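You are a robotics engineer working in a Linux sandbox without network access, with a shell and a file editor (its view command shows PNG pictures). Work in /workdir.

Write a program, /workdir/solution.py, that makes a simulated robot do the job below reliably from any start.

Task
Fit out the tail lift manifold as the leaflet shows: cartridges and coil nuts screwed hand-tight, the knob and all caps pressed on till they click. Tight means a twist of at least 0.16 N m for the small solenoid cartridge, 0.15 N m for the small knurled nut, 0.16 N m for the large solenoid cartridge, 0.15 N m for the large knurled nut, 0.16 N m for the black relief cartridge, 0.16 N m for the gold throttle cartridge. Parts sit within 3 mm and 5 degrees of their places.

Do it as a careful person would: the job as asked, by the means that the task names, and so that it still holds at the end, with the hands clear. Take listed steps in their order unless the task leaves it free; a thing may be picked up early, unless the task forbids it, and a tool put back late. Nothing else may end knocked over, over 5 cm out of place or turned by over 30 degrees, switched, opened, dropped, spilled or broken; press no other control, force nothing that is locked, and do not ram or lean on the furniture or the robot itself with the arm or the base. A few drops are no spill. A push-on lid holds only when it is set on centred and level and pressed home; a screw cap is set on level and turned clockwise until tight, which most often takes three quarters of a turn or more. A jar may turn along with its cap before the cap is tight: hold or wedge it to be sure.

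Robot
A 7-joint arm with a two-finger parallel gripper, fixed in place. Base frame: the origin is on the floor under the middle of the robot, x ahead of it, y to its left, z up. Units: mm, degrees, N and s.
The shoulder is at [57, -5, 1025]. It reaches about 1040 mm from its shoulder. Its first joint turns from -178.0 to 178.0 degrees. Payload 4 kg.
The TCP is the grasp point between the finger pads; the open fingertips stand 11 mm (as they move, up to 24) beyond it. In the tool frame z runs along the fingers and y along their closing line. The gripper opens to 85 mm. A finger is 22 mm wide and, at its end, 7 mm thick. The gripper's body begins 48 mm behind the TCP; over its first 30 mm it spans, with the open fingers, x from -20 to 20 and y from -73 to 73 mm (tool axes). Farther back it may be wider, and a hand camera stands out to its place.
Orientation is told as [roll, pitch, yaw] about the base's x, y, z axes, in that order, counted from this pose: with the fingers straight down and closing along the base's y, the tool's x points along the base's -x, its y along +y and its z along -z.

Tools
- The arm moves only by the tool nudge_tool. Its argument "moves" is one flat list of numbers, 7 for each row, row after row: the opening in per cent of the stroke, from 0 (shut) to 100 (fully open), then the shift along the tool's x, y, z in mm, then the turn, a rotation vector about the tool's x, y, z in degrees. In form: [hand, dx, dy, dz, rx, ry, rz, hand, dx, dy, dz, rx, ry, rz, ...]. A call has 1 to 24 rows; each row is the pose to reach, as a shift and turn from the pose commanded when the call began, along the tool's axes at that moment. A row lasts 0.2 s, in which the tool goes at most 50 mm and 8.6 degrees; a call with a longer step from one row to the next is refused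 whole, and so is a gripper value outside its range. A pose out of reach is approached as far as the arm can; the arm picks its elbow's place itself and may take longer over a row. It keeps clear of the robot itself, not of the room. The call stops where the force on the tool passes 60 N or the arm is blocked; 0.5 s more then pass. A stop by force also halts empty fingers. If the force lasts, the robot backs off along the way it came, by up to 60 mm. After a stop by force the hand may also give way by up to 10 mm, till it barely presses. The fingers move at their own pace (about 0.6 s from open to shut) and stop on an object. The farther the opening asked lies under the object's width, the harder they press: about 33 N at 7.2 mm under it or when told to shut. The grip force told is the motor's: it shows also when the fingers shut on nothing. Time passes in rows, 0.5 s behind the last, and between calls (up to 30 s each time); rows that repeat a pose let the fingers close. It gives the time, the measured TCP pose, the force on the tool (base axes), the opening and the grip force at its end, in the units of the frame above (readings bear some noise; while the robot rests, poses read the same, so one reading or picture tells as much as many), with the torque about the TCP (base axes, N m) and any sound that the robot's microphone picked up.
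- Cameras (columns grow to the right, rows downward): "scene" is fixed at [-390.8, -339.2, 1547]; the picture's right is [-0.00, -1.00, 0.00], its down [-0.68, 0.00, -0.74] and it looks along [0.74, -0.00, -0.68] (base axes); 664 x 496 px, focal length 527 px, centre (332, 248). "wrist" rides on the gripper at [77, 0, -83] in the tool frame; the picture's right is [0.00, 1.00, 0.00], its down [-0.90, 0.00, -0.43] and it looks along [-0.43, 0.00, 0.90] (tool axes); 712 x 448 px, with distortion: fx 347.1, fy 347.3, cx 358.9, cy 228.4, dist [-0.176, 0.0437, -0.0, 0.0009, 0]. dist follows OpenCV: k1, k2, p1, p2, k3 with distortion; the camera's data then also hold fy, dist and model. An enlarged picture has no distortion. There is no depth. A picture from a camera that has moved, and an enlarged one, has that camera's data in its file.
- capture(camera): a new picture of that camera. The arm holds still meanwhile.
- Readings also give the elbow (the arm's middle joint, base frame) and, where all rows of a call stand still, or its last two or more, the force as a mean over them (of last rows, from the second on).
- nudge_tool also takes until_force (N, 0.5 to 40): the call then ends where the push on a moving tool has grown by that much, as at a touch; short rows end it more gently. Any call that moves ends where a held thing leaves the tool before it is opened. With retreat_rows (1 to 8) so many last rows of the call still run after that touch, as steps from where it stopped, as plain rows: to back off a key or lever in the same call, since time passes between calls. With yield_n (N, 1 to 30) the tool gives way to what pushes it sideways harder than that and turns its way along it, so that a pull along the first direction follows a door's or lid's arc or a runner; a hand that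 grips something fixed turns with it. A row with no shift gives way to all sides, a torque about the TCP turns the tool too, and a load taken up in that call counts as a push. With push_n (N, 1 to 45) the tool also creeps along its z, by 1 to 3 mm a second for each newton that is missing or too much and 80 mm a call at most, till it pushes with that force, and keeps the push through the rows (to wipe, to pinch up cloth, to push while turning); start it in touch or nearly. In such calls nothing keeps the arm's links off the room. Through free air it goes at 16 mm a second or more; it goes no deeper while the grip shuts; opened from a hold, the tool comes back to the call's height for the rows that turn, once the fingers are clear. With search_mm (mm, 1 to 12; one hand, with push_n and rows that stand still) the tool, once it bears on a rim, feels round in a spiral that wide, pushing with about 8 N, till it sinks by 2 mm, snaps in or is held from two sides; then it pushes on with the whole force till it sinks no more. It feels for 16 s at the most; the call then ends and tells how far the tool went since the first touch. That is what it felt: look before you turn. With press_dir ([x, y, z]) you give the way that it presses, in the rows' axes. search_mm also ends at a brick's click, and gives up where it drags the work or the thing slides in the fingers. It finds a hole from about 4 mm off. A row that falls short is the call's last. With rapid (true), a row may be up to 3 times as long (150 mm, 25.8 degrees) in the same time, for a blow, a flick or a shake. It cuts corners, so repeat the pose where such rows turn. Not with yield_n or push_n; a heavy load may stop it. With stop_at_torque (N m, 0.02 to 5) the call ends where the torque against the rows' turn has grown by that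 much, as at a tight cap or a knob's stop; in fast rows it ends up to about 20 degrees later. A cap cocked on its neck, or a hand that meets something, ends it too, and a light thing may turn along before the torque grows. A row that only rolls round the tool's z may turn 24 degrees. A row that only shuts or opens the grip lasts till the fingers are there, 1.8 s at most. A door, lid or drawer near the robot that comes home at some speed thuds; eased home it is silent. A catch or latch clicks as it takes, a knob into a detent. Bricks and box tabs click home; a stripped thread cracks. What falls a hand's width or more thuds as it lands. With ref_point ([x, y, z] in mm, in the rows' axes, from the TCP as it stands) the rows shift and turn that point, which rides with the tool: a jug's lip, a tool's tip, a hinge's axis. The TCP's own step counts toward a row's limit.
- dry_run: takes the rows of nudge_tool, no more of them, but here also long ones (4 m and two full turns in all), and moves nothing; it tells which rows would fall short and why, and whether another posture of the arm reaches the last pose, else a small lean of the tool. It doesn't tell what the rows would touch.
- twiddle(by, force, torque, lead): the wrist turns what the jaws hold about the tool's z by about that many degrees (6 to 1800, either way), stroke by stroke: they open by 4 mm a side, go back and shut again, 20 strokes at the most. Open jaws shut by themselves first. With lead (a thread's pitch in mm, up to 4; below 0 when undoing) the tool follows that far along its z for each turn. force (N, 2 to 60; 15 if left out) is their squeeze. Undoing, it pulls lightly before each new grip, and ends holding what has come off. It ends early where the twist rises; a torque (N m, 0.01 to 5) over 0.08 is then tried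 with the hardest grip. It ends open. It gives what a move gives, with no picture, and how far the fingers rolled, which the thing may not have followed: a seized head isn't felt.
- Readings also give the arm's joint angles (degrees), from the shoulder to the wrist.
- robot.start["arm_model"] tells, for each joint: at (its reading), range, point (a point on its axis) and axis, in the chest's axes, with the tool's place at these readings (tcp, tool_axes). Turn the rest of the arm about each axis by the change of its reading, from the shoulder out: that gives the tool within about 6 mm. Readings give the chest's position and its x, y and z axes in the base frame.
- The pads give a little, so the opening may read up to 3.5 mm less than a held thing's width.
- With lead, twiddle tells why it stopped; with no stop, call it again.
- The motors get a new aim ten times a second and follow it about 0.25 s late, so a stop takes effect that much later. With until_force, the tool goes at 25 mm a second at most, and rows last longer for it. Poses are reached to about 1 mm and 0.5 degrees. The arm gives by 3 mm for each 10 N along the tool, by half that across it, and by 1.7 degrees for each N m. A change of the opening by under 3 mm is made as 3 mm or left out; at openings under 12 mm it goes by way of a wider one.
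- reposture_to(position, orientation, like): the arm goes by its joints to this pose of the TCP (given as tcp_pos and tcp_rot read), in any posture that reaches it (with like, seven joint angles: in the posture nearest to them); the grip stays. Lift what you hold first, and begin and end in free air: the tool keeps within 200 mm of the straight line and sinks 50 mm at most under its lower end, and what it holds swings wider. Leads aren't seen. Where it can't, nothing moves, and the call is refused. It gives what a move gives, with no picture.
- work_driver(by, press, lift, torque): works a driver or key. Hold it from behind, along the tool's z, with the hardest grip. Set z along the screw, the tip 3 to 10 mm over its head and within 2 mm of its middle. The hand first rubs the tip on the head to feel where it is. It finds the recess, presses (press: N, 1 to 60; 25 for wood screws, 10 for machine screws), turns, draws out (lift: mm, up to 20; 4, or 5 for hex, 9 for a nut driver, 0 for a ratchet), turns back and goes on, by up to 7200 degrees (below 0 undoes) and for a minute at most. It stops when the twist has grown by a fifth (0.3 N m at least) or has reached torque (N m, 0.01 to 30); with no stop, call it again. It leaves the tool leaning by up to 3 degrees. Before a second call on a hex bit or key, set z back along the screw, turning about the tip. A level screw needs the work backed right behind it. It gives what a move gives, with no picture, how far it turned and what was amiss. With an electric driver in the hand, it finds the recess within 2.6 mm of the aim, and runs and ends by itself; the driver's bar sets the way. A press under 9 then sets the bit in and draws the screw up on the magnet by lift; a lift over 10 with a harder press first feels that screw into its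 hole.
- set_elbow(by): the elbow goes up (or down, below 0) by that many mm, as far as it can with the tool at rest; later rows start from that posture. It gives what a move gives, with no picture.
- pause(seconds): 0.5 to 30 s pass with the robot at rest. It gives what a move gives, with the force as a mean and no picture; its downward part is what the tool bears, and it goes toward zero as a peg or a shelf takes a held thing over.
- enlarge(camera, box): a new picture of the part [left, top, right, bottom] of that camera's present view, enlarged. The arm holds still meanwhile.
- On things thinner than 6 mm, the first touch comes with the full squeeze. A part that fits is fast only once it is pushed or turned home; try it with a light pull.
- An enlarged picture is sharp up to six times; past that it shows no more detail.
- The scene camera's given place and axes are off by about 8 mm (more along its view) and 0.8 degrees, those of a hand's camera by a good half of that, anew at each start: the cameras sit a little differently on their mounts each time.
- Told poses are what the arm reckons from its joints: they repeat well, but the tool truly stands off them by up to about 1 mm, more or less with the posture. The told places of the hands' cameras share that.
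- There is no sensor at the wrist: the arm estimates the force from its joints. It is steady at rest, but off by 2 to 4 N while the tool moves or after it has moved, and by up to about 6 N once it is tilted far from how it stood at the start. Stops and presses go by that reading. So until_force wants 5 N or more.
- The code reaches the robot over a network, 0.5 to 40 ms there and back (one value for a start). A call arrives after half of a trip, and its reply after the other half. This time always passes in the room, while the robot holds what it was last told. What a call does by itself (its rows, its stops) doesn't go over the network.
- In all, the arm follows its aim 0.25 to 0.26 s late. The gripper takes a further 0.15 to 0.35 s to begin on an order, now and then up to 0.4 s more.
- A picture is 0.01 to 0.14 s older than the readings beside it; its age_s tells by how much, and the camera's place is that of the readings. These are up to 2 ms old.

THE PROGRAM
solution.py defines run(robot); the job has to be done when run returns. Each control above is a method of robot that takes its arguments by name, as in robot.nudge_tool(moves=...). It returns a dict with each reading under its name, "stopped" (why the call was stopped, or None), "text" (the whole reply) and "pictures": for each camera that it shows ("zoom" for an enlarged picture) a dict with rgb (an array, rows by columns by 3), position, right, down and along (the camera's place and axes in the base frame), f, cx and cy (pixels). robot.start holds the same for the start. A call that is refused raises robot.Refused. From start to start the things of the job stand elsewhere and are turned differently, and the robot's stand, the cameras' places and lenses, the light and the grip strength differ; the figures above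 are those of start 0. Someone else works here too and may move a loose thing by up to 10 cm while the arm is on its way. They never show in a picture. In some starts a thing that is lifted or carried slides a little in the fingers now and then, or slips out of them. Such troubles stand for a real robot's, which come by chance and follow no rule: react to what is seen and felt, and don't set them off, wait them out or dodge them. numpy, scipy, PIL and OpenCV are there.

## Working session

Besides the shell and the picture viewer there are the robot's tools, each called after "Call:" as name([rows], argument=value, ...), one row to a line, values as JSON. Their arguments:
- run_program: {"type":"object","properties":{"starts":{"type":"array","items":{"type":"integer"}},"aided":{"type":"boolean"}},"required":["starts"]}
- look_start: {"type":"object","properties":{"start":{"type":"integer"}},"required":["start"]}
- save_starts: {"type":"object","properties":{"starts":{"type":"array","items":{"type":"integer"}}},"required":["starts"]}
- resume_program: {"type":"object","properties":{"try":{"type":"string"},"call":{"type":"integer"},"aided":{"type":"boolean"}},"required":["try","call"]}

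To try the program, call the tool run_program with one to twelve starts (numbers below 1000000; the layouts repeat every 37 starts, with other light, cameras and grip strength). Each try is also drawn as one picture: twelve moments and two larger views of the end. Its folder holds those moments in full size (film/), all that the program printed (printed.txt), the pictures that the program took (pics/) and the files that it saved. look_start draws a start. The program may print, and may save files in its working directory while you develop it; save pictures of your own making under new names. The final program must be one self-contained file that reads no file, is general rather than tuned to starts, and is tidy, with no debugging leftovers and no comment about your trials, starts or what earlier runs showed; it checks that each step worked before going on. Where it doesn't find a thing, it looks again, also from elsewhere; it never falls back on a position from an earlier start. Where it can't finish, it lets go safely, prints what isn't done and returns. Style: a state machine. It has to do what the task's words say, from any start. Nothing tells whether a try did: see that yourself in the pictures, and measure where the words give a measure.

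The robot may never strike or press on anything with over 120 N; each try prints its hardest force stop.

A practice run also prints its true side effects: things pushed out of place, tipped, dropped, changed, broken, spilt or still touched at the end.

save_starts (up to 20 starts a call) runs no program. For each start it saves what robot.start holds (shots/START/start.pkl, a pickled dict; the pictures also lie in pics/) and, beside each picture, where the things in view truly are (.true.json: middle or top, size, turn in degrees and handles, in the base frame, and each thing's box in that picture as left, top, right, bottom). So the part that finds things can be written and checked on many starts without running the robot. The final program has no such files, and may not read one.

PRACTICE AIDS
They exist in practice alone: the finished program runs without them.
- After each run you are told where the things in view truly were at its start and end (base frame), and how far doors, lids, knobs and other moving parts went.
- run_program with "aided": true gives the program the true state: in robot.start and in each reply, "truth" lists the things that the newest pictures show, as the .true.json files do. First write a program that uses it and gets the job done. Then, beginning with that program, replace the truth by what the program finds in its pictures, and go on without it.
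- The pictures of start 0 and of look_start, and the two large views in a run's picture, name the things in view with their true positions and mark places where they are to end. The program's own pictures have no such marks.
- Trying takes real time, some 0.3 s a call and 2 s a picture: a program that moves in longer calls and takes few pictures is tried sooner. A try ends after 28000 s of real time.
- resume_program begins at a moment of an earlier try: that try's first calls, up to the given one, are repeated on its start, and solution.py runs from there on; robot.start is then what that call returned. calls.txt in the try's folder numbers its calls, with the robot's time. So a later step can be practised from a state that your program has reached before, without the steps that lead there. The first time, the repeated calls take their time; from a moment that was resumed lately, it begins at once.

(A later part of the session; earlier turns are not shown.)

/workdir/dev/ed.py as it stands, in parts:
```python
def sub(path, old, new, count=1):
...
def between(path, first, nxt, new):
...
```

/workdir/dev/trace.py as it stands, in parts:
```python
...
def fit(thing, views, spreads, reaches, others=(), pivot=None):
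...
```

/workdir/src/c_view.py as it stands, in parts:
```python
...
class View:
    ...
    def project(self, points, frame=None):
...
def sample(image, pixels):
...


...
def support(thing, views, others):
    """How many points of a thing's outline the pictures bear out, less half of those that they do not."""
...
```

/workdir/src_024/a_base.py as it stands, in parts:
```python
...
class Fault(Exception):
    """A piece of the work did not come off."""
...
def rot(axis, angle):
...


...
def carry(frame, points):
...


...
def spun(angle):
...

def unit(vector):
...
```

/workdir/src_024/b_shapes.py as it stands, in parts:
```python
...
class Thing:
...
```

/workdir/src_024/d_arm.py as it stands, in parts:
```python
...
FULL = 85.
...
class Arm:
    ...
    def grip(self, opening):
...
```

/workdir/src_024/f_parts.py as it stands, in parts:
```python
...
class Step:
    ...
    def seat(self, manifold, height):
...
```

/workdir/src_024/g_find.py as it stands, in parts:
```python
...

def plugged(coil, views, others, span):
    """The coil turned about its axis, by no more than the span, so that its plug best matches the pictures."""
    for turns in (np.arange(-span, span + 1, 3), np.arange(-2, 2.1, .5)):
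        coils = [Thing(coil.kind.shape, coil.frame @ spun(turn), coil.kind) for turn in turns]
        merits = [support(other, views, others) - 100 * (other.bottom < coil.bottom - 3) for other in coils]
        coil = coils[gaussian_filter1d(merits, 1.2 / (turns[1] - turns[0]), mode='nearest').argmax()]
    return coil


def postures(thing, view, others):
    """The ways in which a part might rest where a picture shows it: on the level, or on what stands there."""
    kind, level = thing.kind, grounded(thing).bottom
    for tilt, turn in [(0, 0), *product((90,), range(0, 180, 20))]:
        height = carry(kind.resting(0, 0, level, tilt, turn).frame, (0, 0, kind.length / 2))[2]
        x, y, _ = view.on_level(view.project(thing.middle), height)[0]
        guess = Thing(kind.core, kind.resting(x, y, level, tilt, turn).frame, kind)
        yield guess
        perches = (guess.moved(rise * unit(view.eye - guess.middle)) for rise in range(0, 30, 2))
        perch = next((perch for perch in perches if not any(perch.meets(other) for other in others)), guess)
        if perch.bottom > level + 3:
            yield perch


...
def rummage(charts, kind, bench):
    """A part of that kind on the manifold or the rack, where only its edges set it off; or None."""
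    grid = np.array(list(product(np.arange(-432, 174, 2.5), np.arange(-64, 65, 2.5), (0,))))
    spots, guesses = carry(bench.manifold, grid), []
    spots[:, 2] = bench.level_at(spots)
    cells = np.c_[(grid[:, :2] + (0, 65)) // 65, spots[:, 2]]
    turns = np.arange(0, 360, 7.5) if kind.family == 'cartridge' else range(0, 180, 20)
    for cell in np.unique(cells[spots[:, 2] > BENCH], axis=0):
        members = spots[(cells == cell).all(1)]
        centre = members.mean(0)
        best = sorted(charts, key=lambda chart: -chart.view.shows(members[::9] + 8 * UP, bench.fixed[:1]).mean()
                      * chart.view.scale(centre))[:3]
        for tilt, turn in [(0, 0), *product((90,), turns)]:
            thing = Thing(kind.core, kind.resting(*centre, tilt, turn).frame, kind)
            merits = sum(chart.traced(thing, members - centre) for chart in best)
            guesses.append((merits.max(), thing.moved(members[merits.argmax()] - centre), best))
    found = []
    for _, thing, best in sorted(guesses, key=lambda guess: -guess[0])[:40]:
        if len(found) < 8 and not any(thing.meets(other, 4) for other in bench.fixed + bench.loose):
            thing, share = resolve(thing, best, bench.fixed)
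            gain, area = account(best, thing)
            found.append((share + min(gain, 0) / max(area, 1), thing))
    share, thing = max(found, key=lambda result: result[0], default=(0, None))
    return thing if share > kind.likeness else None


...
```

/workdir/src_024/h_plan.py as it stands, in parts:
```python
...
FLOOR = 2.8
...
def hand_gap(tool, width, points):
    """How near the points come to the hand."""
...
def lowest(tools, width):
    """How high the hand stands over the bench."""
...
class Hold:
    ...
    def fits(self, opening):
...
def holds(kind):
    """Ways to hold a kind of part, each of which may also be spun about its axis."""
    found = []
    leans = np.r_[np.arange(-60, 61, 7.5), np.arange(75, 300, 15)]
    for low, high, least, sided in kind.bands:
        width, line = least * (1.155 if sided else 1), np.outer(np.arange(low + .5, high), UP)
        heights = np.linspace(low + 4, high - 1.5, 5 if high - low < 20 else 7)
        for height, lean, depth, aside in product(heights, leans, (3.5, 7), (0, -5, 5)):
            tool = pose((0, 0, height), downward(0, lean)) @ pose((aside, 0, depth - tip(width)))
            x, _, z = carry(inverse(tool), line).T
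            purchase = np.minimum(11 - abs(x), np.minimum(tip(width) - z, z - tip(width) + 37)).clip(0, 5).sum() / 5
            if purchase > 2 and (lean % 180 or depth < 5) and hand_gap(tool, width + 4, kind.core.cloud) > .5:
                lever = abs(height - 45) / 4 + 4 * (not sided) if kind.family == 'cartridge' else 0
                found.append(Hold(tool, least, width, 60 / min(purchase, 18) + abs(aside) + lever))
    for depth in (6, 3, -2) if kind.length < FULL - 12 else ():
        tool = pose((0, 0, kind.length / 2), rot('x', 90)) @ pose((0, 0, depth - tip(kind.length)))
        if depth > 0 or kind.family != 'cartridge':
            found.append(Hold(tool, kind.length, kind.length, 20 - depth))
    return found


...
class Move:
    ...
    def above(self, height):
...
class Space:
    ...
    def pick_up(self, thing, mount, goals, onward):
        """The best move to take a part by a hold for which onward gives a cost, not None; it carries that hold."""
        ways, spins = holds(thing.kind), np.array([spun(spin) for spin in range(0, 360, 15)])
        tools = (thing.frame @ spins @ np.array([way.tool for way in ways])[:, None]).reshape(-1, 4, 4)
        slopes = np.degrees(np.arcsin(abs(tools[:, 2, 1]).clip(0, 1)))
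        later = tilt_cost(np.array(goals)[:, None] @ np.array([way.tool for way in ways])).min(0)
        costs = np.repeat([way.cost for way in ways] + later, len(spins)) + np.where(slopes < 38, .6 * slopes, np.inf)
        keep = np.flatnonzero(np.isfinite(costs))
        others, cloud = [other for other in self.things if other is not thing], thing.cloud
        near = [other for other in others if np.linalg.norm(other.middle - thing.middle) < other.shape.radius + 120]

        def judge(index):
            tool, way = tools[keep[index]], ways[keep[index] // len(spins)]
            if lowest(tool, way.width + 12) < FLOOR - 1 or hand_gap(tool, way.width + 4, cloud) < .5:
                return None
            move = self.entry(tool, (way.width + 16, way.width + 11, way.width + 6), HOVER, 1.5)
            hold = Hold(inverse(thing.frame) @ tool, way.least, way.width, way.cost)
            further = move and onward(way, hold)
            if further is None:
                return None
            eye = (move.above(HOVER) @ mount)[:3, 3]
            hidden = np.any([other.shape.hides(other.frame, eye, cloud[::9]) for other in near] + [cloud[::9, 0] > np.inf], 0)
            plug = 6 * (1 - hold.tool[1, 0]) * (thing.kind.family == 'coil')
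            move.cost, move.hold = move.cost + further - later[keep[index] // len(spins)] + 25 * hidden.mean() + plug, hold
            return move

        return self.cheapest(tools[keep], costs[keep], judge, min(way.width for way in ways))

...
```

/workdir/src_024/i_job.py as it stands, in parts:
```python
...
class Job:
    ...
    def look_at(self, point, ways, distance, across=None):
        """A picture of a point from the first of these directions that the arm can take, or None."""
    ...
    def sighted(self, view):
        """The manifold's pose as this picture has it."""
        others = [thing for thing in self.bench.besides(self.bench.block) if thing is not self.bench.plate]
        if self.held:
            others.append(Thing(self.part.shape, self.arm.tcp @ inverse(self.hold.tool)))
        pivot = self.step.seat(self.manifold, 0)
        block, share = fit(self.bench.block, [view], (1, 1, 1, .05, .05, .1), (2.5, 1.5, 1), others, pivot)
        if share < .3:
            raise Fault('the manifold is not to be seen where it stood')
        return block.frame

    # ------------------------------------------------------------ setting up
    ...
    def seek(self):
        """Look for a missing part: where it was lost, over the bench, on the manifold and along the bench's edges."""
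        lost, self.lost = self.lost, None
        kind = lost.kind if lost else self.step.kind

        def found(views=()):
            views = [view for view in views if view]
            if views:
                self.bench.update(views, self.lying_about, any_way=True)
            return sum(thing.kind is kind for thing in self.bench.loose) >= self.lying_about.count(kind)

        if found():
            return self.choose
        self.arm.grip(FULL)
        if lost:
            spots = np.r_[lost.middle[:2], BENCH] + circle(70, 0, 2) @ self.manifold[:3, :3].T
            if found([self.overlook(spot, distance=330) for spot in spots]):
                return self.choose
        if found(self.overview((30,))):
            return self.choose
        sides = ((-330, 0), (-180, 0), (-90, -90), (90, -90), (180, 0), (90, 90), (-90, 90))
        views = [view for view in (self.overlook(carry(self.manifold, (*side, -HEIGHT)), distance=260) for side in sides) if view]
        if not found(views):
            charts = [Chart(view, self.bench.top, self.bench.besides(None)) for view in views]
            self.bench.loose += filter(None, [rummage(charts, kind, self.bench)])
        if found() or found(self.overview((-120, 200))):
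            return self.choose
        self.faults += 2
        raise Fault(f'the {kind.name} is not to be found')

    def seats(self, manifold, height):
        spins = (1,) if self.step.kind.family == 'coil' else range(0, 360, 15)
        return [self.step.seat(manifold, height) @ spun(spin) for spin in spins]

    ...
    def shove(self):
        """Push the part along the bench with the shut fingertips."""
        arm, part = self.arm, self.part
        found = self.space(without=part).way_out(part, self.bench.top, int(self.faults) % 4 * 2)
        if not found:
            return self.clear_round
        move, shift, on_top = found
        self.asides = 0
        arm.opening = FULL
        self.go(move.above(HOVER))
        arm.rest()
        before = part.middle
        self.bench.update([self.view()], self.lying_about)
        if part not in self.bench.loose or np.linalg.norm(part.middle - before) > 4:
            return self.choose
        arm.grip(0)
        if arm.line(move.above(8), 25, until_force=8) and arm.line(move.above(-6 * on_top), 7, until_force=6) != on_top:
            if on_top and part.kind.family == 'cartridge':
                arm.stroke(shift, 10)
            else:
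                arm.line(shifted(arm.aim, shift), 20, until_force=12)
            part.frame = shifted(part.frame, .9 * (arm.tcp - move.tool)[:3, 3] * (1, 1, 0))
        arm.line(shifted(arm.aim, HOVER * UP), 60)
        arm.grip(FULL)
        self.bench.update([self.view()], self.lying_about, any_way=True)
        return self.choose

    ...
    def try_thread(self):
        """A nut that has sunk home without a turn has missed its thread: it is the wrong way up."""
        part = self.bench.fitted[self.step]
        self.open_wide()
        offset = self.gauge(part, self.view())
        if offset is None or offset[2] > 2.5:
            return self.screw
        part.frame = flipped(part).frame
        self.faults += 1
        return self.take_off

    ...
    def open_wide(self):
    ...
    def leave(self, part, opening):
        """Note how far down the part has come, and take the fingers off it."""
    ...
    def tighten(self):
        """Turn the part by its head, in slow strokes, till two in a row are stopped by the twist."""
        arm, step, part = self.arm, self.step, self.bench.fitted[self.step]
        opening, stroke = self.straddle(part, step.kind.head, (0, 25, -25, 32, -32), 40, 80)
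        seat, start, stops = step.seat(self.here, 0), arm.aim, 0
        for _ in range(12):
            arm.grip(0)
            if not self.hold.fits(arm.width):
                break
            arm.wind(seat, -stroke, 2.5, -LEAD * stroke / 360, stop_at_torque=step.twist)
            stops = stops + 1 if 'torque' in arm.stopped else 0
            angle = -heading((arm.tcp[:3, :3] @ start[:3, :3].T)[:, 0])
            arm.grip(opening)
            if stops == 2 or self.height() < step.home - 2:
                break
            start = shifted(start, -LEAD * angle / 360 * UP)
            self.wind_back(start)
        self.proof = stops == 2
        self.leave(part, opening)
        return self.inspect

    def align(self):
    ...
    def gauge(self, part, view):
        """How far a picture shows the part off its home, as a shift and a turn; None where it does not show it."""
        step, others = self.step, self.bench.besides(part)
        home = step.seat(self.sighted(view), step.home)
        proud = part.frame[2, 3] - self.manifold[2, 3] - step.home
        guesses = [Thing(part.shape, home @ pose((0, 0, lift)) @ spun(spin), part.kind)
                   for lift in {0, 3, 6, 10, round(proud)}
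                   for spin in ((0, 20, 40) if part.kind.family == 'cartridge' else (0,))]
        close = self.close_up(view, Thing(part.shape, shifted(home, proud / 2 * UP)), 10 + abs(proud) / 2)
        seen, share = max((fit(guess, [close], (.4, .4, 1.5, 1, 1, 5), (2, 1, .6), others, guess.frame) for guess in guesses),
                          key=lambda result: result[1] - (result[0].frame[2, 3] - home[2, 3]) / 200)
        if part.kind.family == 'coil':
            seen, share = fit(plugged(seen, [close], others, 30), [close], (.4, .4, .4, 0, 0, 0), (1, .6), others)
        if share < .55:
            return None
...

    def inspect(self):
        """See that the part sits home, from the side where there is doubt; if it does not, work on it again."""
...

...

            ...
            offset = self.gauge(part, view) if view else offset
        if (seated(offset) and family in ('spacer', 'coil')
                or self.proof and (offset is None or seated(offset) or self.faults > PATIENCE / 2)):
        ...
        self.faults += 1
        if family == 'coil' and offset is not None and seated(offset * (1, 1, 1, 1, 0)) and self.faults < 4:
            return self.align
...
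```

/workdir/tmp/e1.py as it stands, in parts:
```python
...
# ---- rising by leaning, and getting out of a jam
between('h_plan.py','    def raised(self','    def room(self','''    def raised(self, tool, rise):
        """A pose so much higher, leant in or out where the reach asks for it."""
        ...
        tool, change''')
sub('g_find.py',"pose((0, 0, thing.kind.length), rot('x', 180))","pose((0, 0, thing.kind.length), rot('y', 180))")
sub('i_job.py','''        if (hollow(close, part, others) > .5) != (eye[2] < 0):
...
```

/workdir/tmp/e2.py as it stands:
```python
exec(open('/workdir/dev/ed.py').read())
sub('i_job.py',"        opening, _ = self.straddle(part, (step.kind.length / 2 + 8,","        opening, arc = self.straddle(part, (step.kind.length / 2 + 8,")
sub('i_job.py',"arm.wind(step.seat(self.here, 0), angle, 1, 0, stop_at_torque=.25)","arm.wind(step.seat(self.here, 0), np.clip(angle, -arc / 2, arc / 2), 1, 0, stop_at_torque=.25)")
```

```bash
cd /workdir && export OMP_NUM_THREADS=1 OPENBLAS_NUM_THREADS=1 && python - <<'E'
exec(open('dev/ed.py').read())
between('g_find.py','def plugged(','def postures(','''def plugged(coil, views, others, span):
    """The coil turned about its axis, by no more than the span, so that its plug best matches the pictures."""
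    for step, limit in ((3, span), (.5, 2)):
        coils = [Thing(coil.kind.shape, coil.frame @ spun(turn), coil.kind) for turn in np.arange(-limit, limit + .1, step)]
        merits = [support(other, views, others) for other in coils]
        peaks = gaussian_filter1d(merits, 1.3 / step, mode='nearest') - gaussian_filter1d(merits, 21 / step, mode='wrap')
        coil = coils[np.argmax(peaks - [100 * (other.bottom < coil.bottom - 3) for other in coils])]
    return coil


def flanked(coil, view):
    """The coil turned a little, so that its plug's flanks lie on the clearest edges of a picture from above."""
    kind, frames = coil.kind, [coil.frame @ spun(turn) for turn in np.arange(-7, 7.1, .25)]
    spots = list(product((-9.6, -8.1, 8.1, 9.6), kind.girth - np.arange(2, 11), (kind.length / 2 + 7.5,)))
    logs = np.log(sample(view.rgb, view.project([carry(frame, spots) for frame in frames])) + 20).reshape(len(frames), 2, 2, -1, 3)
    steps = np.linalg.norm(np.median(logs[:, :, 0] - logs[:, :, 1], 2), axis=-1)
    return Thing(kind.shape, frames[gaussian_filter1d(np.sqrt(steps).sum(1), 3, mode='nearest').argmax()], kind)


''')
sub('i_job.py','''            seen, share = fit(plugged(seen, [close], others, 30), [close], (.4, .4, .4, 0, 0, 0), (1, .6), others)
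''','''            seen = flanked(plugged(seen, [close], others, 180), close)
            seen, share = fit(seen, [close], (.4, .4, .4, 0, 0, 0), (1, .6), others)
''')
sub('i_job.py',"            if on_top and part.kind.family == 'cartridge':","            if on_top:")
sub('h_plan.py',"product(heights, leans, (3.5, 7), (0, -5, 5)):","product(heights, leans, (3.5, 7), (0, -off_centre, off_centre)):")
sub('h_plan.py',"    found = []\n    leans = np.r_","    found, off_centre = [], 5 if kind.girth > 10 else 7\n    leans = np.r_")
sub('i_job.py','''        """The manifold's pose as this picture has it."""''','''        """The manifold's pose as this picture has it; as it was surveyed, where the picture shows too little of it."""''')
sub('i_job.py','''        if share < .3:
            raise Fault('the manifold is not to be seen where it stood')
        return block.frame
''','''        return block.frame if share > .3 else self.manifold
''')
sub('h_plan.py','''other.shape.radius + 120]
''','''other.shape.radius + 120]
        beside = np.concatenate([np.zeros((0, 3))] + [other.cloud for other in near])
        beside = beside[np.linalg.norm(beside - thing.middle, axis=1) < thing.shape.radius + 25]
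''')
sub('h_plan.py','''            if lowest(tool, way.width + 12) < FLOOR - 1 or hand_gap(tool, way.width + 4, cloud) < .5:
''','''            if (lowest(tool, way.width + 12) < FLOOR - 1 or hand_gap(tool, way.width + 4, cloud) < .5
                    or hand_gap(tool, way.least, beside) < 1.5):
''')
sub('i_job.py','''        self.proof = stops == 2
        self.leave(part, opening)
        return self.inspect
''','''        self.proof = stops == 2
        self.leave(part, opening)
        return self.try_thread if step.kind.family == 'nut' and not self.proof and self.hold.fits(width) else self.inspect
''')
sub('i_job.py','''            arm.grip(0)
            if not self.hold.fits(arm.width):
                break
''','''            arm.grip(0)
            width = arm.width
            if not self.hold.fits(width):
                break
''')
sub('i_job.py','''        """A nut that has sunk home without a turn has missed its thread: it is the wrong way up."""''','''        """A nut that has sunk home without taking any twist has missed its thread: it is the wrong way up."""''')
between('i_job.py','    def inspect(self):','        if (seated(offset) and family','''    def gauge_closely(self, part):
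        """Gauge a part from where it shows best, or else from elsewhere."""
        firsts, seconds = ((-.15, 0, .15, .3, .5), (.3, .5, -.3)) if part.kind.family == 'coil' else ((1, .6, .3), (.3, 0, .6))
        for slopes in (firsts, seconds):
            ways = [self.manifold[:3, :3] @ unit(rot('z', turn) @ (0, -slope, 1))
                    for slope in slopes for turn in (0, 30, -30, 60, -60)]
            view = self.look_at(part.middle, ways, 190)
            offset = view and self.gauge(part, view)
            if offset is not None:
                return offset
        return None

    def inspect(self):
        """See that the part sits home, from the side where there is doubt; if it does not, work on it again."""
        step, part = self.step, self.bench.fitted[self.step]
        family = part.kind.family

        def seated(offset):
            return offset is not None and (abs(offset) < (2, 2, 2, 4, 3)).all()

        self.open_wide()
        offset = None if family == 'coil' else self.gauge(part, self.view())
        if not (seated(offset) and self.proof):
            closer = self.gauge_closely(part)
            offset = offset if closer is None else closer
''')
sub('i_job.py',"        if family == 'coil' and offset is not None and seated(offset * (1, 1, 1, 1, 0)) and self.faults < 4:",
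 "        if family == 'coil' and offset is not None and seated(offset * (1, 1, 1, 1, .05)) and self.faults < 5:")
sub('i_job.py','''        self.arm.grip(FULL)
        if lost:
            spots''','''        self.arm.grip(FULL)
        if lost and kind is self.step.kind and self.landed(lost):
            return self.inspect
        if lost:
            spots''')
sub('i_job.py','''    def seats(self, manifold''','''    def landed(self, lost):
        """Whether a part that was lost over its place has come to rest on it."""
        step = self.step
        part = Thing(step.kind.shape, step.seat(self.manifold, step.rests), step.kind)
        if np.linalg.norm((lost.middle - part.middle)[:2]) > 25 or self.gauge_closely(part) is None:
            return False
        self.bench.fitted[step], self.proof = part, False
        return True

    def seats(self, manifold''')
E
dev/build.sh dev/trace.py; cat dev/drop.py
```

```text
unused []
unknown attrs set()
2513 solution.py

import random
_go = Job.go; DROPS = dict(n=0, last=None); RND = random.Random(); P_DROP = .3
_follow = Arm.follow
def _go2(self, goal):
    if self.held and DROPS['last'] is not self.step and RND.random() < P_DROP:
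        DROPS['armed'] = RND.random() ** .6
    if self.held: DROPS['last'] = self.step
    return _go(self, goal)
def _follow2(self, poses, **stops):
    share = DROPS.pop('armed', None)
    if share is None: return _follow(self, poses, **stops)
    k = max(int(share * len(poses)), 1); DROPS['n'] += 1
    if k > 3: _follow(self, poses[:k - 3])
    rest = poses[max(k - 3, 0):k + 2]; op = self.width + 9
    rows = [((0 if i < len(rest) - 4 else min(op / FULL * 100, 100)), *untwist(inverse(self.aim) @ g)) for i, g in enumerate(rest)]
    self.call('nudge_tool', rest[-1], moves=np.ravel(rows).tolist()); self.grip(op); self.grip(0)
    print(f'forced: drop at share {share:.2f}')
    return False
Job.go = _go2; Arm.follow = _follow2
_locate = Job.locate
def _loc(self):
    RND.seed(int(self.robot.start['pictures']['wrist']['rgb'].sum())); return _locate(self)
_loc.__name__ = 'locate'; Job.locate = _loc
```

Call:
run_program(starts=[2,3,6,18,19,20,22,30,31,32,33,34], aided=true)

```text
start 2: the program ran to its end; ended at 2024 s after 905 calls; force stops 0; side effects: none; picture: runs/025_start2/film.png
truly, at the start (base frame, mm): small coil spacer middle [617.0, -271.0, 744.0], turned 48.0 degrees; small valve coil middle [785.0, 22.0, 760.0], turned -174.0 degrees; large coil spacer middle [285.0, -220.0, 744.0], turned -137.0 degrees; large valve coil middle [555.0, -61.0, 765.0], turned -147.0 degrees; small solenoid cartridge middle [656.0, -15.0, 753.0], turned 139.0 degrees; small knurled nut middle [501.0, -95.0, 747.0], turned 39.0 degrees; large solenoid cartridge middle [617.0, 80.0, 758.0], turned -176.0 degrees; large knurled nut middle [499.0, -473.0, 747.0], turned -18.0 degrees; black relief cartridge middle [346.0, -299.0, 757.0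], turned 15.0 degrees; gold throttle cartridge middle [668.0, -144.0, 781.0], turned 26.0 degrees; orange tamper cap middle [441.0, -172.0, 752.0], turned -68.0 degrees; green throttle knob middle [207.0, -630.0, 749.0], turned 52.0 degrees; red port cap middle [138.0, -522.0, 748.0], turned 40.0 degrees; yellow port cap middle [244.0, -367.0, 748.0], turned 30.0 degrees; yellow port cap middle [262.0, -527.0, 748.0], turned 100.0 degrees; black port cap middle [134.0, -466.0, 748.0], turned 104.0 degrees
truly, at the end (base frame, mm): small coil spacer middle [510.0, -319.0, 827.0], turned 51.0 degrees; small valve coil middle [514.0, -323.0, 851.0], turned -134.0 degrees; large valve coil middle [464.0, -372.0, 856.0], turned -134.0 degrees; small solenoid cartridge middle [510.0, -319.0, 828.0], turned -45.0 degrees; small knurled nut middle [510.0, -319.0, 878.0], turned 13.0 degrees; large solenoid cartridge middle [460.0, -369.0, 833.0], turned 150.0 degrees; large knurled nut middle [460.0, -369.0, 888.0], turned -30.0 degrees; black relief cartridge middle [411.0, -418.0, 814.0], turned -59.0 degrees; gold throttle cartridge middle [361.0, -467.0, 807.0], turned -104.0 degrees; orange tamper cap middle [411.0, -418.0, 842.0], turned -166.0 degrees; green throttle knob middle [361.0, -467.0, 838.0], turned 67.0 degrees; red port cap middle [478.0, -266.0, 825.0], turned 115.0 degrees; yellow port cap middle [421.0, -323.0, 825.0], turned 111.0 degrees; yellow port cap middle [365.0, -379.0, 825.0], turned 101.0 degrees; black port cap middle [393.0, -351.0, 825.0], turned 89.0 degrees; yellow port cap middle [336.0, -407.0, 825.0], turned -117.0 degrees
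left 0 [] bad 0 [] faults 4 t=2024 real=1610

start 3: the program ran to its end; ended at 1956 s after 852 calls; force stops 0; side effects: none; picture: runs/025_start3/film.png
truly, at the start (base frame, mm): small coil spacer middle [605.0, -370.0, 744.0], turned -104.0 degrees; small valve coil middle [654.0, 67.0, 760.0], turned 96.0 degrees; large coil spacer middle [376.0, -283.0, 744.0], turned 112.0 degrees; large valve coil middle [795.0, -228.0, 765.0], turned -67.0 degrees; small solenoid cartridge middle [653.0, -146.0, 753.0], turned 108.0 degrees; small knurled nut middle [556.0, -170.0, 747.0], turned -133.0 degrees; large solenoid cartridge middle [730.0, -23.0, 758.0], turned -23.0 degrees; large knurled nut middle [436.0, -173.0, 747.0], turned -23.0 degrees; black relief cartridge middle [538.0, -87.0, 757.0], turned 117.0 degrees; gold throttle cartridge middle [513.0, -240.0, 757.0], turned 38.0 degrees; orange tamper cap middle [428.0, -312.0, 752.0], turned -27.0 degrees; green throttle knob middle [460.0, -517.0, 749.0], turned 164.0 degrees; red port cap middle [300.0, -408.0, 748.0], turned 26.0 degrees; yellow port cap middle [229.0, -559.0, 748.0], turned 45.0 degrees; yellow port cap middle [356.0, -644.0, 748.0], turned 164.0 degrees; black port cap middle [321.0, -700.0, 748.0], turned -126.0 degrees
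truly, at the end (base frame, mm): small coil spacer middle [545.0, -354.0, 827.0], turned -73.0 degrees; small valve coil middle [549.0, -358.0, 851.0], turned -132.0 degrees; large valve coil middle [499.0, -407.0, 856.0], turned -134.0 degrees; small solenoid cartridge middle [545.0, -354.0, 828.0], turned 152.0 degrees; small knurled nut middle [545.0, -354.0, 878.0], turned -162.0 degrees; large solenoid cartridge middle [496.0, -404.0, 833.0], turned 150.0 degrees; large knurled nut middle [496.0, -404.0, 888.0], turned -52.0 degrees; black relief cartridge middle [446.0, -453.0, 814.0], turned 60.0 degrees; gold throttle cartridge middle [397.0, -503.0, 807.0], turned -59.0 degrees; orange tamper cap middle [446.0, -453.0, 842.0], turned -129.0 degrees; green throttle knob middle [397.0, -503.0, 838.0], turned -31.0 degrees; red port cap middle [513.0, -301.0, 825.0], turned 85.0 degrees; yellow port cap middle [457.0, -358.0, 825.0], turned 119.0 degrees; yellow port cap middle [485.0, -330.0, 825.0], turned -136.0 degrees; black port cap middle [428.0, -386.0, 825.0], turned -52.0 degrees; yellow port cap middle [372.0, -443.0, 825.0], turned 94.0 degrees
left 0 [] bad 1 ['SV1:small valve coil:[0.3 0.6 0. ] 0 3'] faults 2 t=1956 real=1593

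start 6: the program ran to its end; ended at 1851 s after 795 calls; force stops 0; side effects: none; picture: runs/025_start6/film.png
truly, at the start (base frame, mm): small coil spacer middle [513.0, -81.0, 744.0], turned 40.0 degrees; small valve coil middle [456.0, -100.0, 760.0], turned 45.0 degrees; large coil spacer middle [737.0, -41.0, 744.0], turned 71.0 degrees; large valve coil middle [468.0, -2.0, 765.0], turned -35.0 degrees; small solenoid cartridge middle [337.0, -91.0, 753.0], turned 47.0 degrees; small knurled nut middle [622.0, -316.0, 747.0], turned 94.0 degrees; large solenoid cartridge middle [613.0, -49.0, 758.0], turned 85.0 degrees; large knurled nut middle [381.0, -186.0, 747.0], turned -152.0 degrees; black relief cartridge middle [425.0, -441.0, 757.0], turned 1.0 degrees; gold throttle cartridge middle [272.0, -219.0, 753.0], turned 3.0 degrees; orange tamper cap middle [-46.0, -495.0, 752.0], turned -33.0 degrees; green throttle knob middle [116.0, -639.0, 749.0], turned -26.0 degrees; red port cap middle [503.0, -393.0, 748.0], turned -52.0 degrees; yellow port cap middle [210.0, -624.0, 748.0], turned -96.0 degrees; yellow port cap middle [21.0, -625.0, 748.0], turned 60.0 degrees; black port cap middle [-6.0, -405.0, 748.0], turned -38.0 degrees
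truly, at the end (base frame, mm): small coil spacer middle [439.0, -319.0, 827.0], turned 42.0 degrees; small valve coil middle [443.0, -322.0, 851.0], turned -133.0 degrees; large valve coil middle [394.0, -372.0, 856.0], turned -133.0 degrees; small solenoid cartridge middle [439.0, -319.0, 828.0], turned -45.0 degrees; large solenoid cartridge middle [390.0, -368.0, 833.0], turned 151.0 degrees; large knurled nut middle [390.0, -368.0, 888.0], turned 176.0 degrees; black relief cartridge middle [340.0, -418.0, 814.0], turned -75.0 degrees; gold throttle cartridge middle [291.0, -467.0, 807.0], turned -74.0 degrees; orange tamper cap middle [340.0, -418.0, 842.0], turned -178.0 degrees; green throttle knob middle [291.0, -467.0, 838.0], turned 4.0 degrees; yellow port cap middle [294.0, -379.0, 825.0], turned -110.0 degrees; yellow port cap middle [266.0, -407.0, 825.0], turned 60.0 degrees; black port cap middle [322.0, -351.0, 825.0], turned -22.0 degrees; yellow port cap middle [351.0, -323.0, 825.0], turned 179.0 degrees; yellow port cap middle [379.0, -294.0, 825.0], turned -12.0 degrees; blue port cap middle [237.0, -436.0, 825.0], turned -16.0 degrees
left 0 [] bad 0 [] faults 0 t=1851 real=1562

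start 18: the program ran to its end; ended at 1961 s after 852 calls; force stops 0; side effects: none; picture: runs/025_start18/film.png
truly, at the start (base frame, mm): small coil spacer middle [459.0, 28.0, 744.0], turned 170.0 degrees; small valve coil middle [549.0, 59.0, 760.0], turned 62.0 degrees; large coil spacer middle [670.0, -173.0, 744.0], turned -142.0 degrees; large valve coil middle [450.0, -100.0, 765.0], turned 9.0 degrees; small solenoid cartridge middle [811.0, -232.0, 753.0], turned 22.0 degrees; small knurled nut middle [299.0, -183.0, 747.0], turned -60.0 degrees; large solenoid cartridge middle [615.0, 138.0, 758.0], turned -7.0 degrees; large knurled nut middle [361.0, -124.0, 747.0], turned 11.0 degrees; black relief cartridge middle [631.0, -22.0, 757.0], turned 132.0 degrees; gold throttle cartridge middle [321.0, -265.0, 753.0], turned 157.0 degrees; orange tamper cap middle [149.0, -311.0, 752.0], turned 48.0 degrees; green throttle knob middle [46.0, -413.0, 749.0], turned -101.0 degrees; red port cap middle [156.0, -397.0, 748.0], turned 137.0 degrees; yellow port cap middle [65.0, -636.0, 748.0], turned 2.0 degrees; yellow port cap middle [333.0, -509.0, 748.0], turned 145.0 degrees; black port cap middle [22.0, -530.0, 748.0], turned -130.0 degrees
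truly, at the end (base frame, mm): small valve coil middle [513.0, -252.0, 851.0], turned -135.0 degrees; large valve coil middle [464.0, -301.0, 856.0], turned -133.0 degrees; small solenoid cartridge middle [510.0, -248.0, 828.0], turned 165.0 degrees; small knurled nut middle [510.0, -248.0, 878.0], turned -71.0 degrees; large solenoid cartridge middle [460.0, -298.0, 833.0], turned 152.0 degrees; large knurled nut middle [460.0, -298.0, 888.0], turned -23.0 degrees; black relief cartridge middle [411.0, -347.0, 814.0], turned -15.0 degrees; gold throttle cartridge middle [361.0, -397.0, 807.0], turned -164.0 degrees; orange tamper cap middle [411.0, -347.0, 842.0], turned -121.0 degrees; green throttle knob middle [361.0, -397.0, 838.0], turned -71.0 degrees; red port cap middle [478.0, -195.0, 825.0], turned -149.0 degrees; yellow port cap middle [337.0, -337.0, 825.0], turned 2.0 degrees; yellow port cap middle [450.0, -223.0, 825.0], turned -157.0 degrees; black port cap middle [393.0, -280.0, 825.0], turned -40.0 degrees; yellow port cap middle [421.0, -252.0, 825.0], turned -160.0 degrees; yellow port cap middle [365.0, -308.0, 825.0], turned 125.0 degrees
left 0 [] bad 0 [] faults 0 t=1961 real=1534

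start 19: the program ran to its end; ended at 2030 s after 982 calls; force stops 0; side effects: none; picture: runs/025_start19/film.png
truly, at the start (base frame, mm): small coil spacer middle [458.0, 143.0, 744.0], turned 179.0 degrees; small valve coil middle [523.0, 400.0, 760.0], turned -86.0 degrees; large coil spacer middle [771.0, 441.0, 744.0], turned -21.0 degrees; large valve coil middle [472.0, 234.0, 765.0], turned 47.0 degrees; small solenoid cartridge middle [536.0, 339.0, 753.0], turned 42.0 degrees; small knurled nut middle [495.0, 494.0, 747.0], turned -100.0 degrees; large solenoid cartridge middle [375.0, 432.0, 758.0], turned 23.0 degrees; large knurled nut middle [422.0, 342.0, 747.0], turned 84.0 degrees; black relief cartridge middle [543.0, 574.0, 757.0], turned -37.0 degrees; gold throttle cartridge middle [442.0, 582.0, 753.0], turned -52.0 degrees; orange tamper cap middle [506.0, -339.0, 752.0], turned 60.0 degrees; green throttle knob middle [438.0, 27.0, 749.0], turned 174.0 degrees; red port cap middle [512.0, -28.0, 748.0], turned 164.0 degrees; yellow port cap middle [619.0, -125.0, 748.0], turned -38.0 degrees; yellow port cap middle [669.0, -128.0, 748.0], turned -49.0 degrees; black port cap middle [491.0, -216.0, 748.0], turned -174.0 degrees
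truly, at the end (base frame, mm): small coil spacer middle [636.0, 185.0, 827.0], turned -170.0 degrees; small valve coil middle [642.0, 185.0, 851.0], turned -87.0 degrees; large valve coil middle [641.0, 115.0, 856.0], turned -90.0 degrees; small solenoid cartridge middle [636.0, 185.0, 828.0], turned 60.0 degrees; small knurled nut middle [636.0, 185.0, 886.0], turned -131.0 degrees; large solenoid cartridge middle [636.0, 115.0, 833.0], turned -166.0 degrees; large knurled nut middle [636.0, 115.0, 888.0], turned 40.0 degrees; black relief cartridge middle [636.0, 45.0, 814.0], turned -15.0 degrees; gold throttle cartridge middle [636.0, -25.0, 807.0], turned -165.0 degrees; orange tamper cap middle [636.0, 45.0, 842.0], turned -139.0 degrees; green throttle knob middle [636.0, -25.0, 838.0], turned 173.0 degrees; red port cap middle [576.0, 200.0, 825.0], turned -152.0 degrees; yellow port cap middle [576.0, 120.0, 825.0], turned 66.0 degrees; yellow port cap middle [576.0, 40.0, 825.0], turned 41.0 degrees; black port cap middle [576.0, 80.0, 825.0], turned -100.0 degrees; yellow port cap middle [576.0, 160.0, 825.0], turned 80.0 degrees
left 2 ['small knurled nut at SV1'] bad 2 ['SV1:small valve coil:[-0.2  1.1  0. ] 0 3', 'SV1:small knurled nut:[-0.8  1.   7.5] 0 -0'] faults 5 t=2030 real=1698

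start 20: the program ran to its end; ended at 2108 s after 1003 calls; force stops 0; side effects: none; picture: runs/025_start20/film.png
truly, at the start (base frame, mm): small coil spacer middle [685.0, 41.0, 744.0], turned -157.0 degrees; small valve coil middle [779.0, -143.0, 760.0], turned 18.0 degrees; large coil spacer middle [575.0, -309.0, 744.0], turned -136.0 degrees; large valve coil middle [595.0, 102.0, 765.0], turned -93.0 degrees; small solenoid cartridge middle [774.0, 98.0, 753.0], turned 89.0 degrees; small knurled nut middle [553.0, -32.0, 747.0], turned -127.0 degrees; large solenoid cartridge middle [472.0, 44.0, 758.0], turned 172.0 degrees; large knurled nut middle [308.0, -247.0, 747.0], turned -34.0 degrees; black relief cartridge middle [627.0, -205.0, 757.0], turned 132.0 degrees; gold throttle cartridge middle [326.0, -49.0, 752.0], turned 22.0 degrees; orange tamper cap middle [391.0, -164.0, 752.0], turned 68.0 degrees; green throttle knob middle [86.0, -403.0, 749.0], turned 173.0 degrees; red port cap middle [146.0, -533.0, 748.0], turned 131.0 degrees; yellow port cap middle [379.0, -505.0, 748.0], turned -147.0 degrees; yellow port cap middle [316.0, -613.0, 748.0], turned 168.0 degrees; black port cap middle [316.0, -448.0, 748.0], turned 92.0 degrees
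truly, at the end (base frame, mm): large solenoid cartridge middle [496.0, -262.0, 833.0], turned 150.0 degrees; black relief cartridge middle [446.0, -312.0, 814.0], turned 151.0 degrees; gold throttle cartridge middle [326.0, -49.0, 752.0], turned 22.0 degrees; orange tamper cap middle [446.0, -312.0, 842.0], turned -122.0 degrees; green throttle knob middle [86.0, -403.0, 749.0], turned 173.0 degrees; red port cap middle [513.0, -160.0, 825.0], turned -154.0 degrees; yellow port cap middle [485.0, -188.0, 825.0], turned -41.0 degrees; yellow port cap middle [372.0, -301.0, 825.0], turned -37.0 degrees; black port cap middle [428.0, -245.0, 825.0], turned 154.0 degrees; yellow port cap middle [457.0, -216.0, 825.0], turned -6.0 degrees; yellow port cap middle [400.0, -273.0, 825.0], turned 16.0 degrees; blue port cap middle [344.0, -330.0, 825.0], turned -74.0 degrees; manifold leaflet middle [635.0, -463.0, 873.0], turned -140.0 degrees
left 2 ['gold throttle cartridge at FC'] bad 2 ['FC:gold throttle cartridge:[-71.  312.1 -55. ] 75 0', 'FC:green throttle knob:[-311.   -41.9  -89. ] 0 -0'] faults 4 t=2108 real=1910

start 22: the program ran to its end; ended at 2141 s after 973 calls; force stops 0; side effects: none; picture: runs/025_start22/film.png
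truly, at the start (base frame, mm): small coil spacer middle [629.0, -70.0, 744.0], turned 120.0 degrees; small valve coil middle [609.0, 39.0, 760.0], turned -169.0 degrees; large coil spacer middle [607.0, -239.0, 744.0], turned 97.0 degrees; large valve coil middle [229.0, -212.0, 765.0], turned 91.0 degrees; small solenoid cartridge middle [514.0, -10.0, 753.0], turned 4.0 degrees; small knurled nut middle [376.0, -99.0, 747.0], turned 18.0 degrees; large solenoid cartridge middle [472.0, -158.0, 758.0], turned -59.0 degrees; large knurled nut middle [540.0, -281.0, 747.0], turned 28.0 degrees; black relief cartridge middle [501.0, -353.0, 757.0], turned -40.0 degrees; gold throttle cartridge middle [354.0, -237.0, 753.0], turned -73.0 degrees; orange tamper cap middle [-15.0, -618.0, 752.0], turned 42.0 degrees; green throttle knob middle [104.0, -387.0, 749.0], turned -4.0 degrees; red port cap middle [388.0, -463.0, 748.0], turned -105.0 degrees; yellow port cap middle [-15.0, -497.0, 748.0], turned 94.0 degrees; yellow port cap middle [214.0, -344.0, 748.0], turned 127.0 degrees; black port cap middle [189.0, -310.0, 748.0], turned -82.0 degrees
truly, at the end (base frame, mm): small coil spacer middle [403.0, -355.0, 827.0], turned 38.0 degrees; small valve coil middle [408.0, -358.0, 851.0], turned -133.0 degrees; large valve coil middle [358.0, -407.0, 856.0], turned -134.0 degrees; small solenoid cartridge middle [404.0, -354.0, 828.0], turned -45.0 degrees; small knurled nut middle [404.0, -354.0, 878.0], turned -49.0 degrees; large solenoid cartridge middle [354.0, -404.0, 833.0], turned 152.0 degrees; large knurled nut middle [354.0, -404.0, 888.0], turned 0.0 degrees; black relief cartridge middle [305.0, -453.0, 814.0], turned -75.0 degrees; gold throttle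 cartridge middle [255.0, -503.0, 807.0], turned -15.0 degrees; orange tamper cap middle [305.0, -453.0, 842.0], turned 179.0 degrees; green throttle knob middle [255.0, -503.0, 838.0], turned 15.0 degrees; red port cap middle [372.0, -301.0, 825.0], turned -61.0 degrees; yellow port cap middle [259.0, -414.0, 825.0], turned 109.0 degrees; yellow port cap middle [344.0, -330.0, 825.0], turned 82.0 degrees; black port cap middle [287.0, -386.0, 825.0], turned -104.0 degrees; yellow port cap middle [315.0, -358.0, 825.0], turned -110.0 degrees
left 0 [] bad 0 [] faults 6 t=2141 real=1674

start 30: the program ran to its end; ended at 1910 s after 968 calls; force stops 0; side effects: none; picture: runs/025_start30/film.png
truly, at the start (base frame, mm): small coil spacer middle [465.0, -30.0, 744.0], turned -172.0 degrees; small valve coil middle [779.0, 28.0, 760.0], turned -151.0 degrees; large coil spacer middle [684.0, 19.0, 744.0], turned -56.0 degrees; large valve coil middle [588.0, 79.0, 765.0], turned 1.0 degrees; small solenoid cartridge middle [633.0, -109.0, 753.0], turned -53.0 degrees; small knurled nut middle [398.0, -122.0, 747.0], turned 138.0 degrees; large solenoid cartridge middle [824.0, -97.0, 758.0], turned 145.0 degrees; large knurled nut middle [359.0, -160.0, 747.0], turned -147.0 degrees; black relief cartridge middle [478.0, -452.0, 757.0], turned -53.0 degrees; gold throttle cartridge middle [764.0, -178.0, 753.0], turned -125.0 degrees; green throttle knob middle [391.0, -225.0, 749.0], turned -50.0 degrees; red port cap middle [240.0, -332.0, 748.0], turned 96.0 degrees; yellow port cap middle [246.0, -531.0, 748.0], turned 138.0 degrees; yellow port cap middle [299.0, -345.0, 748.0], turned -152.0 degrees; black port cap middle [-5.0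, -497.0, 748.0], turned 70.0 degrees; yellow port cap middle [303.0, -237.0, 748.0], turned 39.0 degrees
truly, at the end (base frame, mm): small coil spacer middle [545.0, -284.0, 827.0], turned 179.0 degrees; small valve coil middle [549.0, -287.0, 851.0], turned -133.0 degrees; large valve coil middle [499.0, -337.0, 856.0], turned -133.0 degrees; small solenoid cartridge middle [545.0, -284.0, 828.0], turned 15.0 degrees; small knurled nut middle [545.0, -284.0, 886.0], turned 108.0 degrees; large solenoid cartridge middle [496.0, -333.0, 833.0], turned -148.0 degrees; large knurled nut middle [496.0, -333.0, 888.0], turned -174.0 degrees; black relief cartridge middle [446.0, -383.0, 814.0], turned 180.0 degrees; gold throttle cartridge middle [397.0, -432.0, 807.0], turned 135.0 degrees; orange tamper cap middle [446.0, -383.0, 842.0], turned -162.0 degrees; green throttle knob middle [397.0, -432.0, 838.0], turned -20.0 degrees; red port cap middle [513.0, -231.0, 825.0], turned 157.0 degrees; yellow port cap middle [400.0, -344.0, 825.0], turned -148.0 degrees; yellow port cap middle [457.0, -287.0, 825.0], turned -93.0 degrees; black port cap middle [428.0, -315.0, 825.0], turned 174.0 degrees; yellow port cap middle [485.0, -259.0, 825.0], turned 99.0 degrees
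left 2 ['small knurled nut at SV1'] bad 1 ['SV1:small knurled nut:[-0.4 -0.6  7.5] 0 -0'] faults 8 t=1910 real=1587

start 31: the program ran to its end; ended at 1893 s after 806 calls; force stops 0; side effects: none; picture: runs/025_start31/film.png
truly, at the start (base frame, mm): small coil spacer middle [479.0, 223.0, 744.0], turned 175.0 degrees; small valve coil middle [370.0, 437.0, 760.0], turned -163.0 degrees; large coil spacer middle [501.0, 647.0, 744.0], turned 143.0 degrees; large valve coil middle [492.0, 495.0, 765.0], turned -20.0 degrees; small solenoid cartridge middle [460.0, 391.0, 753.0], turned 142.0 degrees; small knurled nut middle [583.0, 733.0, 747.0], turned 26.0 degrees; large solenoid cartridge middle [405.0, 610.0, 758.0], turned -27.0 degrees; large knurled nut middle [454.0, 144.0, 747.0], turned 141.0 degrees; black relief cartridge middle [663.0, 477.0, 757.0], turned -34.0 degrees; gold throttle cartridge middle [342.0, 578.0, 753.0], turned 8.0 degrees; orange tamper cap middle [317.0, 48.0, 752.0], turned 37.0 degrees; green throttle knob middle [378.0, -181.0, 749.0], turned 179.0 degrees; red port cap middle [402.0, 261.0, 748.0], turned -134.0 degrees; yellow port cap middle [590.0, -107.0, 748.0], turned -36.0 degrees; yellow port cap middle [459.0, 64.0, 748.0], turned -162.0 degrees; black port cap middle [338.0, 162.0, 748.0], turned 14.0 degrees
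truly, at the end (base frame, mm): small valve coil middle [591.0, 335.0, 851.0], turned -90.0 degrees; large valve coil middle [591.0, 265.0, 856.0], turned -89.0 degrees; small solenoid cartridge middle [586.0, 335.0, 828.0], turned 105.0 degrees; small knurled nut middle [586.0, 335.0, 878.0], turned 14.0 degrees; large solenoid cartridge middle [586.0, 265.0, 833.0], turned -150.0 degrees; large knurled nut middle [586.0, 265.0, 888.0], turned 138.0 degrees; black relief cartridge middle [586.0, 195.0, 814.0], turned -166.0 degrees; gold throttle cartridge middle [586.0, 125.0, 807.0], turned 180.0 degrees; orange tamper cap middle [586.0, 195.0, 842.0], turned -74.0 degrees; green throttle knob middle [586.0, 125.0, 838.0], turned -136.0 degrees; red port cap middle [526.0, 350.0, 825.0], turned -133.0 degrees; yellow port cap middle [526.0, 190.0, 825.0], turned 24.0 degrees; yellow port cap middle [526.0, 310.0, 825.0], turned -132.0 degrees; black port cap middle [526.0, 230.0, 825.0], turned 28.0 degrees; yellow port cap middle [526.0, 150.0, 825.0], turned 123.0 degrees; yellow port cap middle [526.0, 270.0, 825.0], turned 13.0 degrees
left 0 [] bad 0 [] faults 0 t=1893 real=1405

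start 32: the program ran to its end; ended at 2102 s after 981 calls; force stops 0; side effects: none; picture: runs/025_start32/film.png
truly, at the start (base frame, mm): small coil spacer middle [446.0, -474.0, 744.0], turned -38.0 degrees; small valve coil middle [653.0, -349.0, 760.0], turned 12.0 degrees; large coil spacer middle [254.0, -267.0, 744.0], turned -75.0 degrees; large valve coil middle [379.0, -237.0, 765.0], turned -39.0 degrees; small solenoid cartridge middle [454.0, -78.0, 753.0], turned 19.0 degrees; small knurled nut middle [493.0, -14.0, 747.0], turned -66.0 degrees; large solenoid cartridge middle [636.0, -102.0, 758.0], turned -40.0 degrees; large knurled nut middle [487.0, -216.0, 747.0], turned 7.0 degrees; black relief cartridge middle [334.0, -315.0, 757.0], turned 99.0 degrees; gold throttle cartridge middle [398.0, -145.0, 753.0], turned 41.0 degrees; orange tamper cap middle [115.0, -448.0, 752.0], turned -119.0 degrees; green throttle knob middle [223.0, -422.0, 749.0], turned 168.0 degrees; red port cap middle [154.0, -396.0, 748.0], turned -105.0 degrees; yellow port cap middle [168.0, -734.0, 748.0], turned 147.0 degrees; yellow port cap middle [405.0, -565.0, 748.0], turned 102.0 degrees; black port cap middle [260.0, -340.0, 748.0], turned 103.0 degrees
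truly, at the end (base frame, mm): small coil spacer middle [474.0, -354.0, 827.0], turned 16.0 degrees; small valve coil middle [479.0, -358.0, 851.0], turned -134.0 degrees; large valve coil middle [428.0, -408.0, 856.0], turned -136.0 degrees; small solenoid cartridge middle [474.0, -354.0, 828.0], turned -1.0 degrees; small knurled nut middle [474.0, -354.0, 878.0], turned -128.0 degrees; large solenoid cartridge middle [425.0, -404.0, 833.0], turned 150.0 degrees; large knurled nut middle [425.0, -404.0, 888.0], turned -50.0 degrees; black relief cartridge middle [375.0, -453.0, 814.0], turned -59.0 degrees; gold throttle cartridge middle [326.0, -503.0, 807.0], turned -75.0 degrees; orange tamper cap middle [375.0, -453.0, 842.0], turned -161.0 degrees; green throttle knob middle [326.0, -503.0, 838.0], turned 168.0 degrees; red port cap middle [443.0, -301.0, 825.0], turned -30.0 degrees; yellow port cap middle [301.0, -443.0, 825.0], turned 115.0 degrees; yellow port cap middle [414.0, -330.0, 825.0], turned 161.0 degrees; black port cap middle [358.0, -386.0, 825.0], turned 72.0 degrees; yellow port cap middle [330.0, -414.0, 825.0], turned 164.0 degrees
left 0 [] bad 0 [] faults 3 t=2102 real=1664

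start 33: the program ran to its end; ended at 2299 s after 1051 calls; force stops 0; side effects: none; picture: runs/025_start33/film.png
truly, at the start (base frame, mm): small coil spacer middle [633.0, 72.0, 744.0], turned -47.0 degrees; small valve coil middle [725.0, 41.0, 760.0], turned 152.0 degrees; large coil spacer middle [754.0, 127.0, 744.0], turned -87.0 degrees; large valve coil middle [604.0, -14.0, 765.0], turned 150.0 degrees; small solenoid cartridge middle [628.0, -295.0, 753.0], turned 113.0 degrees; small knurled nut middle [833.0, -137.0, 747.0], turned -53.0 degrees; large solenoid cartridge middle [572.0, -138.0, 758.0], turned -83.0 degrees; large knurled nut middle [714.0, -208.0, 747.0], turned 48.0 degrees; black relief cartridge middle [338.0, -236.0, 757.0], turned 54.0 degrees; gold throttle cartridge middle [438.0, -103.0, 753.0], turned -92.0 degrees; orange tamper cap middle [229.0, -323.0, 752.0], turned 161.0 degrees; green throttle knob middle [143.0, -525.0, 749.0], turned -109.0 degrees; red port cap middle [541.0, -427.0, 748.0], turned 105.0 degrees; yellow port cap middle [441.0, -617.0, 748.0], turned 172.0 degrees; yellow port cap middle [410.0, -544.0, 748.0], turned -93.0 degrees; black port cap middle [307.0, -624.0, 748.0], turned 11.0 degrees
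truly, at the end (base frame, mm): small coil spacer middle [545.0, -284.0, 827.0], turned -94.0 degrees; small valve coil middle [549.0, -287.0, 851.0], turned -133.0 degrees; large valve coil middle [500.0, -337.0, 856.0], turned -134.0 degrees; small solenoid cartridge middle [545.0, -284.0, 828.0], turned -45.0 degrees; small knurled nut middle [545.0, -284.0, 878.0], turned -80.0 degrees; large solenoid cartridge middle [496.0, -333.0, 833.0], turned 107.0 degrees; large knurled nut middle [496.0, -333.0, 888.0], turned 20.0 degrees; black relief cartridge middle [446.0, -383.0, 814.0], turned 150.0 degrees; gold throttle cartridge middle [397.0, -432.0, 807.0], turned 136.0 degrees; orange tamper cap middle [446.0, -383.0, 842.0], turned -112.0 degrees; green throttle knob middle [397.0, -432.0, 838.0], turned -94.0 degrees; red port cap middle [513.0, -231.0, 825.0], turned -64.0 degrees; yellow port cap middle [372.0, -372.0, 825.0], turned -126.0 degrees; yellow port cap middle [457.0, -287.0, 825.0], turned -33.0 degrees; black port cap middle [428.0, -315.0, 825.0], turned 68.0 degrees; yellow port cap middle [400.0, -344.0, 825.0], turned 110.0 degrees
left 0 [] bad 0 [] faults 9 t=2299 real=1807

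start 34: the program ran to its end; ended at 1881 s after 845 calls; force stops 0; side effects: none; picture: runs/025_start34/film.png
truly, at the start (base frame, mm): small coil spacer middle [503.0, -198.0, 744.0], turned -33.0 degrees; small valve coil middle [634.0, -43.0, 760.0], turned 96.0 degrees; large coil spacer middle [398.0, -316.0, 744.0], turned -31.0 degrees; large valve coil middle [917.0, -218.0, 765.0], turned -55.0 degrees; small solenoid cartridge middle [561.0, -146.0, 753.0], turned 106.0 degrees; small knurled nut middle [446.0, -148.0, 747.0], turned 112.0 degrees; large solenoid cartridge middle [850.0, 98.0, 758.0], turned -117.0 degrees; large knurled nut middle [578.0, -419.0, 747.0], turned 133.0 degrees; black relief cartridge middle [442.0, -257.0, 757.0], turned -104.0 degrees; gold throttle cartridge middle [730.0, -12.0, 753.0], turned -36.0 degrees; orange tamper cap middle [206.0, -497.0, 752.0], turned -42.0 degrees; green throttle knob middle [269.0, -603.0, 749.0], turned 15.0 degrees; red port cap middle [321.0, -447.0, 748.0], turned -38.0 degrees; yellow port cap middle [502.0, -509.0, 748.0], turned 7.0 degrees; yellow port cap middle [265.0, -459.0, 748.0], turned 108.0 degrees; black port cap middle [332.0, -282.0, 748.0], turned -122.0 degrees
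truly, at the end (base frame, mm): small coil spacer middle [616.0, -284.0, 827.0], turned -35.0 degrees; small valve coil middle [619.0, -287.0, 851.0], turned -134.0 degrees; large valve coil middle [571.0, -337.0, 856.0], turned -134.0 degrees; small solenoid cartridge middle [616.0, -284.0, 828.0], turned 92.0 degrees; small knurled nut middle [616.0, -284.0, 878.0], turned 81.0 degrees; large solenoid cartridge middle [566.0, -333.0, 833.0], turned 149.0 degrees; large knurled nut middle [566.0, -333.0, 888.0], turned 156.0 degrees; black relief cartridge middle [517.0, -383.0, 814.0], turned 121.0 degrees; gold throttle cartridge middle [467.0, -432.0, 807.0], turned 90.0 degrees; orange tamper cap middle [517.0, -383.0, 842.0], turned -134.0 degrees; green throttle knob middle [467.0, -432.0, 838.0], turned 45.0 degrees; red port cap middle [584.0, -231.0, 825.0], turned 22.0 degrees; yellow port cap middle [556.0, -259.0, 825.0], turned 96.0 degrees; yellow port cap middle [471.0, -344.0, 825.0], turned 168.0 degrees; black port cap middle [499.0, -315.0, 825.0], turned -76.0 degrees; yellow port cap middle [527.0, -287.0, 825.0], turned 72.0 degrees
left 0 [] bad 0 [] faults 0 t=1881 real=1469
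```

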